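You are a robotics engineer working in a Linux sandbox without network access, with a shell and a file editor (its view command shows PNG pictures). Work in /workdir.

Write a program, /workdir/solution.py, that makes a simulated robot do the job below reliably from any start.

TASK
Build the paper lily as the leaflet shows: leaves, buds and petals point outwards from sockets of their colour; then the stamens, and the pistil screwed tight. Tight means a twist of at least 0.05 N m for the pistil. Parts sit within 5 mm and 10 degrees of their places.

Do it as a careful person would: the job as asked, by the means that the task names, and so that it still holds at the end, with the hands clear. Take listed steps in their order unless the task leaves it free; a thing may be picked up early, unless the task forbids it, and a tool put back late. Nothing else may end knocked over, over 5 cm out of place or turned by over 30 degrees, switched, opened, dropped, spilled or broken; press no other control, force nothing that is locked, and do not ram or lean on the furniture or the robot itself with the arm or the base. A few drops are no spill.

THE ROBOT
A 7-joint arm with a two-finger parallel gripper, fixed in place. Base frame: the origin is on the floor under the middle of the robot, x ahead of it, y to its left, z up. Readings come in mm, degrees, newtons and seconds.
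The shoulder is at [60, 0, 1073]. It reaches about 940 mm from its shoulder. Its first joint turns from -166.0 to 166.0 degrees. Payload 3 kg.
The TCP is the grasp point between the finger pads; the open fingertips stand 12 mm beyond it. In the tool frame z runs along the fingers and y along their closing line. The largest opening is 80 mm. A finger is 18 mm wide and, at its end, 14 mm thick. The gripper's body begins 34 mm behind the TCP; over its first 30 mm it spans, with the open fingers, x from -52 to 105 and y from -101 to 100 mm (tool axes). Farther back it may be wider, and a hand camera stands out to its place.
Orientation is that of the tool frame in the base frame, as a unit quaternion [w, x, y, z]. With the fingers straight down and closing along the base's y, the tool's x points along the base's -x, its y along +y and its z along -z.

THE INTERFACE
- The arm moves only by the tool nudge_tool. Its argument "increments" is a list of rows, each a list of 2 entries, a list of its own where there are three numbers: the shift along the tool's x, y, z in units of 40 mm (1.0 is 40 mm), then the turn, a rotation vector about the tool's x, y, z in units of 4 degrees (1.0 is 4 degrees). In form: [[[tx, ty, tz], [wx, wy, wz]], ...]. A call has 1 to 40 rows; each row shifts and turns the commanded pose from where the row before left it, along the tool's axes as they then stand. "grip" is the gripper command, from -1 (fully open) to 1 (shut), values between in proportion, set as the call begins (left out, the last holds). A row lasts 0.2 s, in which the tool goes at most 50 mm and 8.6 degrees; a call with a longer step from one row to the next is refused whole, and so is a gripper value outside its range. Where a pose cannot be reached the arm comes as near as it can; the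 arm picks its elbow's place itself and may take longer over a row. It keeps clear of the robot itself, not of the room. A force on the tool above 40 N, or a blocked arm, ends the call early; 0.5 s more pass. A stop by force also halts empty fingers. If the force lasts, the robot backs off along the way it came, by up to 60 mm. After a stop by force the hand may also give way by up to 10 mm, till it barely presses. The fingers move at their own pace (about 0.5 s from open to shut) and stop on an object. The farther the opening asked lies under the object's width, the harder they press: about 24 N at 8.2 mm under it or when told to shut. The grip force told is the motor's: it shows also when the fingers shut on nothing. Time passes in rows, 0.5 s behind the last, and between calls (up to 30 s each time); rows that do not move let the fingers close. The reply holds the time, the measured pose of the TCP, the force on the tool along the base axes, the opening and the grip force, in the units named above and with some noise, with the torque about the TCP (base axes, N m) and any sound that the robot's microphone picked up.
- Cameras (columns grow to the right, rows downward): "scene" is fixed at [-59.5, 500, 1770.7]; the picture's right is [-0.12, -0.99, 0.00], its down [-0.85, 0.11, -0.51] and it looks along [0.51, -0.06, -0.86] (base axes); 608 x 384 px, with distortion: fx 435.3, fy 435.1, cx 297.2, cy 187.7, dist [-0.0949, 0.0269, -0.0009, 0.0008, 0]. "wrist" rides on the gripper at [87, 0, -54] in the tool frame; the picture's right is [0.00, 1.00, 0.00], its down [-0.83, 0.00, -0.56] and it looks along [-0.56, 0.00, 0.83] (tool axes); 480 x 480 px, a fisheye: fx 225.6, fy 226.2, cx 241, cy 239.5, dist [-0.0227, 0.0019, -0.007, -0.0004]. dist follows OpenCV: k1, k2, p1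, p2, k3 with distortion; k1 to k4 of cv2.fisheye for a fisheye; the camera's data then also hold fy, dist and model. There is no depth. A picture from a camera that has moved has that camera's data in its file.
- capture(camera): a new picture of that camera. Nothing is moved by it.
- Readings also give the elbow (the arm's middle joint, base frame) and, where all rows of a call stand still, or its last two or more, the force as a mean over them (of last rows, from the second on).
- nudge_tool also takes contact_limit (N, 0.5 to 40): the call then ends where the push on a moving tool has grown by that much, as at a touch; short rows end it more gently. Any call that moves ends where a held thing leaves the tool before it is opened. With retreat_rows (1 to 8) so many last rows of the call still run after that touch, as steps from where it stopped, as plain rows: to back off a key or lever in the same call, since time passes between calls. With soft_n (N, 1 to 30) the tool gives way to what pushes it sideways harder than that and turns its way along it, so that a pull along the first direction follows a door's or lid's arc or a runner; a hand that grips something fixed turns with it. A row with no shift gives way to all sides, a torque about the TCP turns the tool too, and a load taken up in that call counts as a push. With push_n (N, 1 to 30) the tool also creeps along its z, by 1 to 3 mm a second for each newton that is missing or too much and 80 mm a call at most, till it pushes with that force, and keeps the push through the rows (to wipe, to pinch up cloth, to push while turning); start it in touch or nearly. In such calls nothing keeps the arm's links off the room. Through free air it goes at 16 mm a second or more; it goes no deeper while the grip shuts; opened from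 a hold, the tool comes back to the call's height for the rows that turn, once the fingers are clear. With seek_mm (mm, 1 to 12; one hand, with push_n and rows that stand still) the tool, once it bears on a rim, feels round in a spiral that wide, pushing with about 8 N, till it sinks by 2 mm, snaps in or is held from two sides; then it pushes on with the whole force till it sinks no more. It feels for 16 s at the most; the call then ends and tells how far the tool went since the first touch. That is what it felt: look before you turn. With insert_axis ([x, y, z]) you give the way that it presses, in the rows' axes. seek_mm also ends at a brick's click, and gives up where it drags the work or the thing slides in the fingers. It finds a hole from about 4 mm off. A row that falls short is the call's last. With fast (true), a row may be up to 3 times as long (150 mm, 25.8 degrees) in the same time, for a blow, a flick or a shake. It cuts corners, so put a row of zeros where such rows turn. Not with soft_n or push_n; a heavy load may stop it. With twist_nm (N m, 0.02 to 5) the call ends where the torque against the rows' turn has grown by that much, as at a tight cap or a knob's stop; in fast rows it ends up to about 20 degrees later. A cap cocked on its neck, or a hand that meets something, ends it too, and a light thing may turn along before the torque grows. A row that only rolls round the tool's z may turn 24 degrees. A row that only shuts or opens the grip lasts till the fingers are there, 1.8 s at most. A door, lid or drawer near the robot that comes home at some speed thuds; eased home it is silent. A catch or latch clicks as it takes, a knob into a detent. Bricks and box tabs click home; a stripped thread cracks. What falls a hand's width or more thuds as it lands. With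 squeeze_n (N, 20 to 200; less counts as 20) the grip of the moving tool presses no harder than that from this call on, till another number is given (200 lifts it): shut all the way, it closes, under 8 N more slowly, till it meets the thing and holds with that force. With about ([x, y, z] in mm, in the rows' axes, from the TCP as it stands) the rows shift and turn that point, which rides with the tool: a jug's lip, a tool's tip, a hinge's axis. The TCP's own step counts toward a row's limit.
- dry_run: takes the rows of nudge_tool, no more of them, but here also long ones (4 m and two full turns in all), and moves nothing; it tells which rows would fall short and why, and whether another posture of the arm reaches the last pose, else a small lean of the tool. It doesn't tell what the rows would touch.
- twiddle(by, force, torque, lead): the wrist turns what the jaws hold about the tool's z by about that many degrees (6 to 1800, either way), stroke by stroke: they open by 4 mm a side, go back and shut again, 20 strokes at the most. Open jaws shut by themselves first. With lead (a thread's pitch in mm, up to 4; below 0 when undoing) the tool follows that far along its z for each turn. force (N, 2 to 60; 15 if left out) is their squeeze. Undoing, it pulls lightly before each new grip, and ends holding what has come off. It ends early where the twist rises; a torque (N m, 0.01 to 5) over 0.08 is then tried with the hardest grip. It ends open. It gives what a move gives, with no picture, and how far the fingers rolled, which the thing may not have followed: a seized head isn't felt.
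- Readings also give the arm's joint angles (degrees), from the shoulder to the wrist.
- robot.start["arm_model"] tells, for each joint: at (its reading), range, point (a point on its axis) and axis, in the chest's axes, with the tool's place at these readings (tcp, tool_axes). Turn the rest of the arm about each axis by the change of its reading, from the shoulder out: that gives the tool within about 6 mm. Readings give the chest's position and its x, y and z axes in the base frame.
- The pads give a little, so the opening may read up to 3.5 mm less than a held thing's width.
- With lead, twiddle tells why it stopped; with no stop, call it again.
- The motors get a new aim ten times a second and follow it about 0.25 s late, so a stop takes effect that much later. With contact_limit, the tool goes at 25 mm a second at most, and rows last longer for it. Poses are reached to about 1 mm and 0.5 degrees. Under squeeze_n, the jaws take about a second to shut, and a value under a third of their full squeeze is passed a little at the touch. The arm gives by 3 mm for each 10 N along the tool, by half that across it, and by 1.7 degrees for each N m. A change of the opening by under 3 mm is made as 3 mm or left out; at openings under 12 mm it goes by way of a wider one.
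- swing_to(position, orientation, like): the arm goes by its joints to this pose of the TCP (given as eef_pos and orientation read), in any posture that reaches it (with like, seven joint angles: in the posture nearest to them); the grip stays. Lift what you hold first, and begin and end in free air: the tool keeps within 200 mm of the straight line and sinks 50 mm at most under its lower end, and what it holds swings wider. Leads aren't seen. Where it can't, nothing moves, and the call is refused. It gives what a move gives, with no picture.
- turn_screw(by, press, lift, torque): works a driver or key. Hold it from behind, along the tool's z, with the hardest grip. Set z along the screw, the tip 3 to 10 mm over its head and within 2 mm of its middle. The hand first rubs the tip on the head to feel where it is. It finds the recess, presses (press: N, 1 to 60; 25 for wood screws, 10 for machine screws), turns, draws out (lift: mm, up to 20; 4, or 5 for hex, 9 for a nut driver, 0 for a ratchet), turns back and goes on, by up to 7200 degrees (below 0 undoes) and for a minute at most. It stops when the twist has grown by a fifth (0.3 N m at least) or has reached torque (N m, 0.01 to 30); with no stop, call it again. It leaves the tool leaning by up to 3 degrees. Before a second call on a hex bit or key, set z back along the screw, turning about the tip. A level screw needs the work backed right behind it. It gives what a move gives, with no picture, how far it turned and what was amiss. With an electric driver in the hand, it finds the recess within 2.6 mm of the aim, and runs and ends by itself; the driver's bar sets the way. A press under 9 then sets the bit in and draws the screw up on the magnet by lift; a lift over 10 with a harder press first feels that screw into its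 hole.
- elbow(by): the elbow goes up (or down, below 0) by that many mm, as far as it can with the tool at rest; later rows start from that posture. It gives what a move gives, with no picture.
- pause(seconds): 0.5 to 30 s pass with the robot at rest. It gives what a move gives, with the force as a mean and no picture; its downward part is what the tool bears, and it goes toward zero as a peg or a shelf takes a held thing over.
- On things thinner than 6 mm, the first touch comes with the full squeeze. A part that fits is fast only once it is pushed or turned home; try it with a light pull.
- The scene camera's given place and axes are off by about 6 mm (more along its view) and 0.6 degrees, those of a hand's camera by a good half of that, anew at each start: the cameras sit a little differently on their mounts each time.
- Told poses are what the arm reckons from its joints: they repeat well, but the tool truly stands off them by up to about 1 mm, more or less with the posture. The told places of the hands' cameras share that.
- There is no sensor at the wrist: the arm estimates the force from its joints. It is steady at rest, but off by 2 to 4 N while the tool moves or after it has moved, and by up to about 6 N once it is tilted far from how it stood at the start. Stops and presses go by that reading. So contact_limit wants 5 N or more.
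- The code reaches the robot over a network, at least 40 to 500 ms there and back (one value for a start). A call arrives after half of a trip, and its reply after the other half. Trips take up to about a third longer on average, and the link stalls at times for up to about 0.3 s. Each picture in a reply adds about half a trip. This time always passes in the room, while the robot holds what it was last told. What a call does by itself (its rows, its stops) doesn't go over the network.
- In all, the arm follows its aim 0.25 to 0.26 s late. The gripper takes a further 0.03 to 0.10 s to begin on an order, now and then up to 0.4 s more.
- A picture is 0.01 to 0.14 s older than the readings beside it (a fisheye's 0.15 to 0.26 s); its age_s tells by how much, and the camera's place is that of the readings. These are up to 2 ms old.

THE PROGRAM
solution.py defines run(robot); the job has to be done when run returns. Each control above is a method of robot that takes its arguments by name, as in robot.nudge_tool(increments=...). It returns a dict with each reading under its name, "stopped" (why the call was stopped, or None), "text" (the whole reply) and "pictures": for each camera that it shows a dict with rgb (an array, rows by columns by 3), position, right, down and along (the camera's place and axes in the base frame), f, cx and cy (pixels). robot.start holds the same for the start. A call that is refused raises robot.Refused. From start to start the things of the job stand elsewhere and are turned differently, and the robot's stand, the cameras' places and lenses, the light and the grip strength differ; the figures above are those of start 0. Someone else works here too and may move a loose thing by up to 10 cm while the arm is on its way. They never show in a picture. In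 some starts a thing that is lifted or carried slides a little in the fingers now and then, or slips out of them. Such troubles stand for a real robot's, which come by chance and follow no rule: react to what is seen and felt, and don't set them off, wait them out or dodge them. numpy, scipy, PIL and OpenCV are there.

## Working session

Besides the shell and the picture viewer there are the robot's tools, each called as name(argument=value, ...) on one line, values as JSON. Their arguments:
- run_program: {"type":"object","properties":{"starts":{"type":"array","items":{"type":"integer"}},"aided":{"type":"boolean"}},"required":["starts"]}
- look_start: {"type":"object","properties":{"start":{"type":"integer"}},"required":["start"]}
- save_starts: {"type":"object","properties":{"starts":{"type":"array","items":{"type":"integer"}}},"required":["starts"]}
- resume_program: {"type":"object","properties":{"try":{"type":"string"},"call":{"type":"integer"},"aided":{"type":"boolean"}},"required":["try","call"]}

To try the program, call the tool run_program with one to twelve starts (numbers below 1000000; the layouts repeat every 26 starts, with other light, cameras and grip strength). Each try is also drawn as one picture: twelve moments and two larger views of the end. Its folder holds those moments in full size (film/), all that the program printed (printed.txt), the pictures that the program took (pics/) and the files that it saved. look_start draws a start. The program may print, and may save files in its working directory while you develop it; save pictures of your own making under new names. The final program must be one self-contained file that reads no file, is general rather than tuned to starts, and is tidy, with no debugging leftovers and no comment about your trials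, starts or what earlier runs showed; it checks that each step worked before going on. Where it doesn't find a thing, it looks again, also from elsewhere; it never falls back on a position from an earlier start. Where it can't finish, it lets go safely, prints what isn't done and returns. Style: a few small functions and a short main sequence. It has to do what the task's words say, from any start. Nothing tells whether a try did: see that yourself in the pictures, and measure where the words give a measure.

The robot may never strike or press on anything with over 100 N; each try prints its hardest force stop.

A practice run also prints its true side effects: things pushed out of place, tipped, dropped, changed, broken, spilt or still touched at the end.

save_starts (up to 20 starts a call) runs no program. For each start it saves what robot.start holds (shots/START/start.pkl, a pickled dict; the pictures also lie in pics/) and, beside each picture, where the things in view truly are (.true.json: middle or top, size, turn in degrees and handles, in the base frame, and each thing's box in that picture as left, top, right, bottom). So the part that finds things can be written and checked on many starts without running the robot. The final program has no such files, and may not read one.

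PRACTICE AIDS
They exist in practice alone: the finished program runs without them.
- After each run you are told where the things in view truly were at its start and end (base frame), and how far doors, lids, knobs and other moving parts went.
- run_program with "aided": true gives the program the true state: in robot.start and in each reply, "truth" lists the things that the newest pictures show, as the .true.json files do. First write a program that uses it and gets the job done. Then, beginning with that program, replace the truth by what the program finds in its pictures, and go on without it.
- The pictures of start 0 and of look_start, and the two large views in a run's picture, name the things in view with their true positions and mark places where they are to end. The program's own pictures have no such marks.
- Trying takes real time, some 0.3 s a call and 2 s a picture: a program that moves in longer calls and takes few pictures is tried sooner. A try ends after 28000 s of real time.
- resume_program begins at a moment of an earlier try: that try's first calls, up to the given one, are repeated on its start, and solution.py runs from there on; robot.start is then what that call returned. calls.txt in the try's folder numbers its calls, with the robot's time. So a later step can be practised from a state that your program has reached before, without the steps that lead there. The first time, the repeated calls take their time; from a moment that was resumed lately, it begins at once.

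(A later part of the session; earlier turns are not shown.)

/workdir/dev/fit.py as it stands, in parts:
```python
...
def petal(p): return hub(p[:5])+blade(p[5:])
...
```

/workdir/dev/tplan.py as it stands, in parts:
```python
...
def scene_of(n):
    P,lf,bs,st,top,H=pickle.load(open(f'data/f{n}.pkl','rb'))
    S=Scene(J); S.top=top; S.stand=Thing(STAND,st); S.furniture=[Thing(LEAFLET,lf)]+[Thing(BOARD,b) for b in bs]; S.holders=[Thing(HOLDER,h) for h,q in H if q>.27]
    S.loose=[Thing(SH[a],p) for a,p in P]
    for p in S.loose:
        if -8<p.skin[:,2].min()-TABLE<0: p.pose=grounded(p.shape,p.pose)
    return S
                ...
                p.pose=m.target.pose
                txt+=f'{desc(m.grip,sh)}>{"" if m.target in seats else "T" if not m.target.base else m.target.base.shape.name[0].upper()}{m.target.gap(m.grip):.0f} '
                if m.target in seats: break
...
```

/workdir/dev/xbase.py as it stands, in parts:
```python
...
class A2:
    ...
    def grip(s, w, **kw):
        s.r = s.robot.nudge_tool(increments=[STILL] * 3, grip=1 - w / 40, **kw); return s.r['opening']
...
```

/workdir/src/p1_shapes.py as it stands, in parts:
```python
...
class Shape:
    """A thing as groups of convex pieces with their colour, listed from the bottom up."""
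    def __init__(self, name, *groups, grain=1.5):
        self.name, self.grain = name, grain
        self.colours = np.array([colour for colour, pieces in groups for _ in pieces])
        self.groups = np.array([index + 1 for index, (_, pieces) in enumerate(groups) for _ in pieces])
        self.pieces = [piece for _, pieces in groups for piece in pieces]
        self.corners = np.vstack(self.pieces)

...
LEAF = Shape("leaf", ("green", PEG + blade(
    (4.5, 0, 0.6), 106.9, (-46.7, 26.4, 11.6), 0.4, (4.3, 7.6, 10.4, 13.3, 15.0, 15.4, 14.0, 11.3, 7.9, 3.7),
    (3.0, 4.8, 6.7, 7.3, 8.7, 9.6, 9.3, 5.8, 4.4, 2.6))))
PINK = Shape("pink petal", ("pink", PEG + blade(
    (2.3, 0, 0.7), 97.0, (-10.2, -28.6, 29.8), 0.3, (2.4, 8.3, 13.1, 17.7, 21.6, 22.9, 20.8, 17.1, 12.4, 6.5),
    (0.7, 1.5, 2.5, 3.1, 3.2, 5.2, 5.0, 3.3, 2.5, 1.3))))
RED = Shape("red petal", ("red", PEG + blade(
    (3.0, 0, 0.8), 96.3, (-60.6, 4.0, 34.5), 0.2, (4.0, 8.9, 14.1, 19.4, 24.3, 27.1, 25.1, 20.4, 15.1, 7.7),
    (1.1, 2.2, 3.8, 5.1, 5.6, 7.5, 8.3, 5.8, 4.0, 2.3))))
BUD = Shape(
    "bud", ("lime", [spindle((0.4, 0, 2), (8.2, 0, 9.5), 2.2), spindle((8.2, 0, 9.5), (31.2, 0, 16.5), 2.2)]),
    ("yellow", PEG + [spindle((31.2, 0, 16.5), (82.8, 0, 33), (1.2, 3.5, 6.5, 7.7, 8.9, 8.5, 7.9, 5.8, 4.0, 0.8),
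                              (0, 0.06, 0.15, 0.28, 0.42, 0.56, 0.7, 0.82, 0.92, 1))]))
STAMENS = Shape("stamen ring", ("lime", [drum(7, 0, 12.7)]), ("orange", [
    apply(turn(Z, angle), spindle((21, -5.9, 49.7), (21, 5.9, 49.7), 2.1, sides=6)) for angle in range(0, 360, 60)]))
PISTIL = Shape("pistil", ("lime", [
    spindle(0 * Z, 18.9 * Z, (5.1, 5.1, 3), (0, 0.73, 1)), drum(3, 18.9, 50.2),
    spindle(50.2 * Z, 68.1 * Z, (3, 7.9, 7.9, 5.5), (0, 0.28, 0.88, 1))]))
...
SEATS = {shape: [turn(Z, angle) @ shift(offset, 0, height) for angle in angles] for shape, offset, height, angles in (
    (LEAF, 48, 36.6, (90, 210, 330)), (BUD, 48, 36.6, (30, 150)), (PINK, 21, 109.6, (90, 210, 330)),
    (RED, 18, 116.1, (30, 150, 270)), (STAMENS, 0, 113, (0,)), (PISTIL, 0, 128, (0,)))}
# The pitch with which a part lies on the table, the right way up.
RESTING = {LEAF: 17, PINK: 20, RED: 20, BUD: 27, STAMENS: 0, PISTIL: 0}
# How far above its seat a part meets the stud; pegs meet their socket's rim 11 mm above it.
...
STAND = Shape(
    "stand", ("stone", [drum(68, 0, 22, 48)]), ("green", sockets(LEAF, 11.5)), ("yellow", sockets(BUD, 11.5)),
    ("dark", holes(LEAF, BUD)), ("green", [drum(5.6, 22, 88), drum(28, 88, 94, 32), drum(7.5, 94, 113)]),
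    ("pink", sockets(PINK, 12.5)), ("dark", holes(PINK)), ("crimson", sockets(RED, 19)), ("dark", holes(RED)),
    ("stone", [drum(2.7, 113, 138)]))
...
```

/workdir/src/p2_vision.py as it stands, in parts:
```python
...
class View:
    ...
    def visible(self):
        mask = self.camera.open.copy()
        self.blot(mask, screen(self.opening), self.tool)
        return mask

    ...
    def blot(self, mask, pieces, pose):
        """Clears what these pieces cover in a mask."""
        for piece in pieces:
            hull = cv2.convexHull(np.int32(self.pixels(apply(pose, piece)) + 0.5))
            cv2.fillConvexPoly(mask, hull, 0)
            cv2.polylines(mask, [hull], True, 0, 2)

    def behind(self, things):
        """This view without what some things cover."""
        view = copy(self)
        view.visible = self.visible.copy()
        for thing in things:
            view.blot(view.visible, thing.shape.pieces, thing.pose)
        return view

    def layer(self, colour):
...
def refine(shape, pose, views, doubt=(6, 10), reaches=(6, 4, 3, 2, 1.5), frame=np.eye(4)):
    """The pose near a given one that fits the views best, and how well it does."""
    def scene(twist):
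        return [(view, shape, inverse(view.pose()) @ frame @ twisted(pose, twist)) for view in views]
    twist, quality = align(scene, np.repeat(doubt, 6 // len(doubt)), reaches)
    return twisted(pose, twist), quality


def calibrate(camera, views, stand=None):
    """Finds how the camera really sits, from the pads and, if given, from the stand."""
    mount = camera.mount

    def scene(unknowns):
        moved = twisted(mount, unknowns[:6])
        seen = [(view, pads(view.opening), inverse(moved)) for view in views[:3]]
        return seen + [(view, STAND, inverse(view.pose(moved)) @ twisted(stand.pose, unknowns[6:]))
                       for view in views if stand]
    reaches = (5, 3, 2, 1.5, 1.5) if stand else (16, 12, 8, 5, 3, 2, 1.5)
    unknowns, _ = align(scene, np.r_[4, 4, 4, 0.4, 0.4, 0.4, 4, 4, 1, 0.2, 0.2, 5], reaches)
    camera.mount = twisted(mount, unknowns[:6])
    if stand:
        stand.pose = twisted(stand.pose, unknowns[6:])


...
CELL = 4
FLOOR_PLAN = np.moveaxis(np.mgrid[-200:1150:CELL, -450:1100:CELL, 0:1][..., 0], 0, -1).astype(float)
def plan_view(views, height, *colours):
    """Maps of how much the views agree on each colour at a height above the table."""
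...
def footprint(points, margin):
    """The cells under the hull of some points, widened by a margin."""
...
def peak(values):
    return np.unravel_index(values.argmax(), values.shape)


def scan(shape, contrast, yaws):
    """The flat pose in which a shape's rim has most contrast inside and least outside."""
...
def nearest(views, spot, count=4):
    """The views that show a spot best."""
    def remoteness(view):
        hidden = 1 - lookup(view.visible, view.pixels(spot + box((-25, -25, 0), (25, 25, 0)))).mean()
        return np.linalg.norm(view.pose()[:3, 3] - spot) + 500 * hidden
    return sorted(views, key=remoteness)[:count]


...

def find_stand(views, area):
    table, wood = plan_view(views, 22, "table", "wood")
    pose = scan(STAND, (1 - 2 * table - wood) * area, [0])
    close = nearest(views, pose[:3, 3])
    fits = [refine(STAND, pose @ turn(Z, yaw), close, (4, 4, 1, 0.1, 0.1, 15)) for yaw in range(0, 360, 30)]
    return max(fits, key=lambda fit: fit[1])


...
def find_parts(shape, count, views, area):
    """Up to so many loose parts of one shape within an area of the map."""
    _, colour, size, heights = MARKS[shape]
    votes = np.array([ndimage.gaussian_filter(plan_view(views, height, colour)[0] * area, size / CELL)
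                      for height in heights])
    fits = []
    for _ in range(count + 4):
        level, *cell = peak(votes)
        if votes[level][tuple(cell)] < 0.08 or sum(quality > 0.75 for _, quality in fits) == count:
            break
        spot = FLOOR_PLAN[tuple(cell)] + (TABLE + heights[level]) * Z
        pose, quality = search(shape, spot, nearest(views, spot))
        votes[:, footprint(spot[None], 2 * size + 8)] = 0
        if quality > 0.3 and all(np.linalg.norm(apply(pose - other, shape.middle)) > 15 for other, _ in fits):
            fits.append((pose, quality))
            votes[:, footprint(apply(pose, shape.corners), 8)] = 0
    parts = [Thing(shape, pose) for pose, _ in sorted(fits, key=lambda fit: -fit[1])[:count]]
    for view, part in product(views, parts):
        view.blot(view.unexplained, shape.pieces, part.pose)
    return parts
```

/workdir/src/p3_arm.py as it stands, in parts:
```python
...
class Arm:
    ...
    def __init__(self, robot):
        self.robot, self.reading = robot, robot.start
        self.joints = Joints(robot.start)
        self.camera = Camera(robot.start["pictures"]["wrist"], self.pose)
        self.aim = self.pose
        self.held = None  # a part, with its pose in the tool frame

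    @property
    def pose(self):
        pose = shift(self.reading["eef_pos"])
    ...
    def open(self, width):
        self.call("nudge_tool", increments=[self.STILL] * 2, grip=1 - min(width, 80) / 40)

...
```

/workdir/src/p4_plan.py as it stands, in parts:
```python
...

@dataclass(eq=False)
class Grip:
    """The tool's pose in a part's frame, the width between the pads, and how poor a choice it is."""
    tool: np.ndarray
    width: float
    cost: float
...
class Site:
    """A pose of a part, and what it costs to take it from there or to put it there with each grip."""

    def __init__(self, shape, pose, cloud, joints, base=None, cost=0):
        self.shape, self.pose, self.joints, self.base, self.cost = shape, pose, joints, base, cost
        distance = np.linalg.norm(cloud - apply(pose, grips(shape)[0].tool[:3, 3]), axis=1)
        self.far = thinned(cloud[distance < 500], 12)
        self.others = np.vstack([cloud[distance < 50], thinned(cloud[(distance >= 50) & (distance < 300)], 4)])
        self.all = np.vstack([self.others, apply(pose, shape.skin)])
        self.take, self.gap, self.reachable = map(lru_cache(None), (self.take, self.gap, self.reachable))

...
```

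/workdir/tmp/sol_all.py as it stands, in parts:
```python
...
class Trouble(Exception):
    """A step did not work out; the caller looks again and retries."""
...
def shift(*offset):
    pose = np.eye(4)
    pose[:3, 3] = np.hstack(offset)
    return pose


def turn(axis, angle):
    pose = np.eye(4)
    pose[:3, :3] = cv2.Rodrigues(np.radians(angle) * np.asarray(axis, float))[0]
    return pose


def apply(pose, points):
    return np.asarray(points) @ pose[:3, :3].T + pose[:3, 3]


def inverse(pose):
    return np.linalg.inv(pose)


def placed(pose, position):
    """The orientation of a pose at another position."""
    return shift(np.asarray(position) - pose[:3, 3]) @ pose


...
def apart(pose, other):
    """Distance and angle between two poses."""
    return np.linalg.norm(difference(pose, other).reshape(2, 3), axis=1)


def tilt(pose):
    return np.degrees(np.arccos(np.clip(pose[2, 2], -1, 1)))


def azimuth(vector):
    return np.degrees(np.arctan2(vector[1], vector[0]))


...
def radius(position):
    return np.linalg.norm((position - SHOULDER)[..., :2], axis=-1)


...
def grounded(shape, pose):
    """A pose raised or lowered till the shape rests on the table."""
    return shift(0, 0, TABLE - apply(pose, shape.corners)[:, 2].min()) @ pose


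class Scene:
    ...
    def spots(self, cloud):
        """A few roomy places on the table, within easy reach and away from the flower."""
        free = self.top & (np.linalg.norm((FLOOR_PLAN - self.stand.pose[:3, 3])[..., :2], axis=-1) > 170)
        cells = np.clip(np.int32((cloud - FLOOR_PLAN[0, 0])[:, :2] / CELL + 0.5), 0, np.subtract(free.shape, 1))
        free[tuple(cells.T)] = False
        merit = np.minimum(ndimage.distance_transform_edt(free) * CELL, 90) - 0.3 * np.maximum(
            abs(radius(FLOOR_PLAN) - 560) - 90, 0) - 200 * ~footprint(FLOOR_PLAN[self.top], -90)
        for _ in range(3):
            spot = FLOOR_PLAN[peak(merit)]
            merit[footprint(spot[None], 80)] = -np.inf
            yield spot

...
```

```bash
cd /workdir && cp -r src tmp/src_v1 && python3 - <<'E'
import re
def sub(f,a,b,n=1):
    s=open(f).read(); assert a in s,(f,a); open(f,'w').write(s.replace(a,b,n))
f='src/p1_shapes.py'
sub(f,"""        self.name, self.grain = name, grain
""","""        self.name, self.layers, self.grain = name, groups, grain
""")
sub(f,"""@dataclass(eq=False)
class Thing:
    shape: Shape
    pose: np.ndarray
""","""# How far a pose may be off, in mm and degrees, for a part that lies about and for one that was put into a socket.
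LYING, SOCKETED = (3, 8), (0.8, 0.8, 0.3, 2, 2, 2)


@dataclass(eq=False)
class Thing:
    shape: Shape
    pose: np.ndarray
    doubt: tuple = LYING
""")
f='src/p2_vision.py'
sub(f,'''    def behind(self, things):
        """This view without what some things cover."""
        view = copy(self)
        view.visible = self.visible.copy()
        for thing in things:
            view.blot(view.visible, thing.shape.pieces, thing.pose)
        return view
''','''    def behind(self, things, height=0):
        """This view without what some things cover, as far as they lie above a height."""
        view = copy(self)
        view.visible = self.visible.copy()
        for thing in things:
            pieces = [piece for piece in thing.shape.pieces if apply(thing.pose, piece)[:, 2].mean() > height]
            view.blot(view.visible, pieces, thing.pose)
        return view
''')
sub(f,'''def calibrate(camera''','''def track(shape, pose, views, doubt, frame=np.eye(4)):
    """The fit close to a known pose, unless one farther off is clearly better."""
    near = refine(shape, pose, views, doubt, (5, 3, 2, 1.5), frame)
    far = refine(shape, pose, views, np.multiply(doubt, 6), (16, 12, 8, 5, 3, 2, 1.5), frame)
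    return far if far[1] > max(near[1] + 0.08, 0.4) else near


def calibrate(camera''')
sub(f,'''def find_stand(views, area):
    table, wood = plan_view(views, 22, "table", "wood")
    pose = scan(STAND, (1 - 2 * table - wood) * area, [0])
    close = nearest(views, pose[:3, 3])
    fits = [refine(STAND, pose @ turn(Z, yaw), close, (4, 4, 1, 0.1, 0.1, 15)) for yaw in range(0, 360, 30)]
    return max(fits, key=lambda fit: fit[1])
''','''def find_stand(flower, views, area):
    """The pose of the stand, with all that is mounted on it, and how well it fits."""
    table, wood = plan_view(views, 22, "table", "wood")
    pose = scan(STAND, (1 - 2 * table - wood) * area, [0])
    close = nearest(views, pose[:3, 3])
    fits = [refine(flower, pose @ turn(Z, yaw), close, (4, 4, 1, 0.1, 0.1, 15)) for yaw in range(0, 360, 30)]
    return max(fits, key=lambda fit: fit[1])
''')
sub(f,"if quality > 0.3 and all(","if quality > 0.4 and all(")
f='src/p3_arm.py'
sub(f,"""        self.held = None  # a part, with its pose in the tool frame
""","""        self.held = None  # a part, with its pose in the tool frame
        self.grasp = None  # that pose as it was measured after the part last moved in the fingers
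""")
sub(f,"""            self.aim = self.pose
        return self.reading["stopped"]
""","""            self.aim = self.pose
        if self.held and self.opening < 3:
            raise Trouble(f"the {self.held.shape.name} slipped out of the fingers")
        return self.reading["stopped"]
""")
E
cat > src/p5_scene.py <<'E'


# ---------------------------------------------------------------- what is known of the table

def grounded(shape, pose):
    """A pose raised or lowered till the shape rests on the table."""
    return shift(0, 0, TABLE - apply(pose, shape.corners)[:, 2].min()) @ pose


def gap_in_plan(points, cloud):
    return cKDTree(cloud[:, :2]).query(points[:, :2])[0].min()


class Scene:
    def __init__(self, joints):
        self.joints, self.top, self.stand = joints, None, None
        self.furniture, self.loose, self.mounted = [], [], []

    def things(self, *without):
        every = [self.stand, *self.furniture, *self.loose, *self.mounted]
        return [thing for thing in every if thing and thing not in without]

    def cloud(self, *without):
        return np.vstack([np.zeros(3)] + [thing.skin for thing in self.things(*without)])

    def missing(self, shape):
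        return len(SEATS[shape]) - sum(part.shape is shape for part in self.mounted)

    def flower(self):
        """The stand and what is mounted on it, as one shape."""
        groups = [(colour, [apply(inverse(self.stand.pose) @ thing.pose, piece) for piece in pieces])
                  for thing in (self.stand, *self.mounted) for colour, pieces in thing.shape.layers]
        return Shape("flower", *sorted(groups, key=lambda group: np.vstack(group[1])[:, 2].mean()))

    def move_stand(self, pose):
        change = pose @ inverse(self.stand.pose)
        for thing in (self.stand, *self.mounted):
            thing.pose = change @ thing.pose

    def places(self, shape):
        """The free poses on the stand that are meant for a shape."""
        yaws = range(0, 360, 60) if shape in (STAMENS, PISTIL) else [0]
        poses = [self.stand.pose @ seat @ turn(Z, yaw) for seat in SEATS[shape] for yaw in yaws]
        return [pose for pose in poses if all(apart(pose, part.pose)[0] > 7 for part in self.mounted)]

    def finished(self, shapes):
        """The surface of the parts of some shapes, as they will sit on the stand."""
        return np.vstack([np.zeros(3)] + [apply(self.stand.pose @ seat, shape.skin)
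                                          for shape in shapes for seat in SEATS[shape]])

    def sits(self, part):
        """Whether a part is in one of its places."""
        if part.shape in (STAMENS, PISTIL):
            return tilt(part.pose) < 8 and apart(part.pose, self.places(part.shape)[0])[0] < 4.5
        return any((apart(part.pose, pose) < (3.5, 8.5)).all() for pose in self.places(part.shape))

    def source(self, part):
        return Site(part.shape, part.pose, self.cloud(part), self.joints)

    def seats(self, part, shape=None):
        """The sites on the stand that are meant for a part, or for parts of another shape."""
        cloud = self.cloud(part)
        return [Site(part.shape, pose, cloud, self.joints, socket=True) for pose in self.places(shape or part.shape)]

    def spots(self, cloud):
        """A few roomy places on the table, within easy reach and away from the flower."""
        free = self.top & (np.linalg.norm((FLOOR_PLAN - self.stand.pose[:3, 3])[..., :2], axis=-1) > 190)
        cells = np.clip(np.int32((cloud - FLOOR_PLAN[0, 0])[:, :2] / CELL + 0.5), 0, np.subtract(free.shape, 1))
        free[tuple(cells.T)] = False
        merit = np.minimum(ndimage.distance_transform_edt(free) * CELL, 90) - 0.3 * np.maximum(
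            abs(radius(FLOOR_PLAN) - 560) - 90, 0) - 200 * ~footprint(FLOOR_PLAN[self.top], -90)
        for _ in range(3):
            spot = FLOOR_PLAN[peak(merit)]
            merit[footprint(spot[None], 80)] = -np.inf
            yield spot

    def rests(self, part):
        """Sites on the table for a part: upright, on its tip so that it falls upright, or just as it is."""
        shape, cloud = part.shape, self.cloud(part)
        attitudes = [(turn(Z, -azimuth(part.pose[:3, 0])) @ placed(part.pose, 0 * Z), 6)]
        if shape in RESTING:
            attitudes = [(turn(Y, RESTING[shape]), 1), *attitudes, (turn(Y, 50), 4), (turn(Y, 70), 5)]
        plan = cKDTree(cloud[:, :2])
        for (attitude, cost), spot, yaw in product(attitudes, list(self.spots(cloud)), range(0, 360, 60)):
            pose = grounded(shape, shift(spot) @ turn(Z, yaw) @ attitude @ shift(-shape.middle))
            if plan.query(apply(pose, shape.corners)[:, :2])[0].min() > 12:
                yield Site(shape, pose, cloud, self.joints, cost=cost)

    def stops(self, part):
        """Sites where a part can be put down for a new grip. A bud stands up only in the socket of a petal."""
        if part.shape is BUD:
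            yield from self.seats(part, RED) + self.seats(part, PINK)
        yield from self.rests(part)
E
python3 - <<'E'
def sub(f,a,b,n=1):
    s=open(f).read(); assert a in s,(f,a); open(f,'w').write(s.replace(a,b,n))
f='/workdir/src/p4_plan.py'
s=open(f).read()
s=s.replace("base=None","socket=False").replace("self.base, self.cost = shape, pose, joints, base, cost","self.socket, self.cost = shape, pose, joints, socket, cost").replace("self.base","self.socket")
open(f,'w').write(s)
f='/workdir/src/p1_shapes.py'
sub(f,"RESTING = {LEAF: 17, PINK: 20, RED: 20, BUD: 27, STAMENS: 0, PISTIL: 0}","RESTING = {LEAF: 17, PINK: 20, RED: 20}")
E
sed -i 's/S.holders=\[Thing(HOLDER,h) for h,q in H if q>.27\]/S.furniture+=[Thing(HOLDER,h) for h,q in H if q>.27]/; s/"T" if not m.target.base else m.target.base.shape.name\[0\].upper()/"S" if m.target.socket else "T%d_"%m.target.cost/' dev/tplan.py
(./py dev/tplan.py 0 3 4 5 > tmp/a.txt 2>&1 & ./py dev/tplan.py 7 8 9 12 > tmp/b.txt 2>&1; wait; cat tmp/a.txt tmp/b.txt)
```

```text
0 50 |lea [r0l18i>3] [r-0l-48o>T1_0 r0l18i>3] [r-0l-12o>T1_0 r0l18i>4] |bud [D r711] [r-90l30i>S0 r0l36i>2] |pin [r0l24i>5] [r-26l0i>T1_0 r-0l18o>6] [r-0l18o>6] |red [r-0l0o>1] [r0l0i>1] [r44l-36i>T4_0 r-0l0o>1]
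3 42 |lea [r0l18i>3] [r0l18i>3] [D r791] |bud [D r675] [r-70l30i>S0 r0l36i>2] |pin [r-0l18o>6] [r0l18i>6] [r0l-18i>T1_0 r-0l18o>6] |red [r26l-30i>T1_1 r-0l0o>1] [r30l-30o>T1_2 r-0l0o>1] [r30l-18i>T1_0 r-0l0o>1]
4 24 |lea [r0l18i>2] [r0l18i>2] [r0l18i>2] |bud [D r513] [r-50l30i>0] |pin [r-0l18o>6] [r-0l6o>6] [r26l-18o>T1_0 r0l18i>6] |red [r0l6i>1] [D r791] [r60l-18i>T4_0 r-0l0o>1]
5 40 |lea [r0l18i>3] [r0l18i>3] [r0l18i>4] |bud [D r791] [D r448] |pin [r-0l18o>6] [r0l18i>6] [r44l0o>T4_0 r0l6i>6] |red [r-26l0o>T1_0 r-0l0o>1] [D r594] [r30l-18o>T1_0 r-0l0o>1]
7 114 |lea [r-0l-12o>T1_0 r0l18i>3] [r0l18i>4] [r-0l-18o>T1_0 r-0l0o>T1_0 r-0l0o>T1_0 r-0l0o>T1_0] |bud [r-80l0i>S0 r-40l15i>0] [r-90l15i>S0 r-0l48o>0] |pin [r0l18i>6] [r-0l-18o>T1_0 r-0l18o>6] [r-0l6o>5] |red [r-0l-18o>5] [r36l-42i>T4_0 r-0l0o>1] [D r572]
8 92 |lea [r26l12i>3] [r-36l12i>5] [r-75l6i>T5_0 r-0l-30o>T1_0 r0l18i>4] |bud [r-80l0i>S0 r50l15i>0] [r130l15i>T6_0 r110l15i>S0 r-0l48o>0] |pin [r-0l-12o>T1_0 r-0l18o>6] [r-0l18o>6] [r0l18i>6] |red [r26l0i>T1_0 r0l0i>1] [r26l-6o>T1_0 r0l0i>1] [r26l0o>T1_0 r0l0i>1]
9 161 |lea [r0l18i>3] [r0l18i>4] [r-0l0o>T1_0 r-0l0o>T1_0 r-0l0o>T1_0 r-0l0o>T1_0] |bud [r-110l15i>S0 r-0l48o>0] [r-80l0i>S0 r50l15i>0] |pin [D r919] [r0l18i>6] [r26l0o>T1_0 r0l12i>6] |red [r0l6i>1] [D r871] [r60l-6i>T4_3 r-0l0o>1]
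12 34 |lea [r0l18i>3] [r0l24i>0] [r0l18i>4] |bud [D r497] [r-30l15i>0] |pin [r0l18i>6] [r0l12i>6] [r-0l-24o>T1_0 r-0l18o>6] |red [D r395] [r36l-24o>T1_9 r0l0i>1] [r44l-12i>T4_0 r0l0i>1]
```

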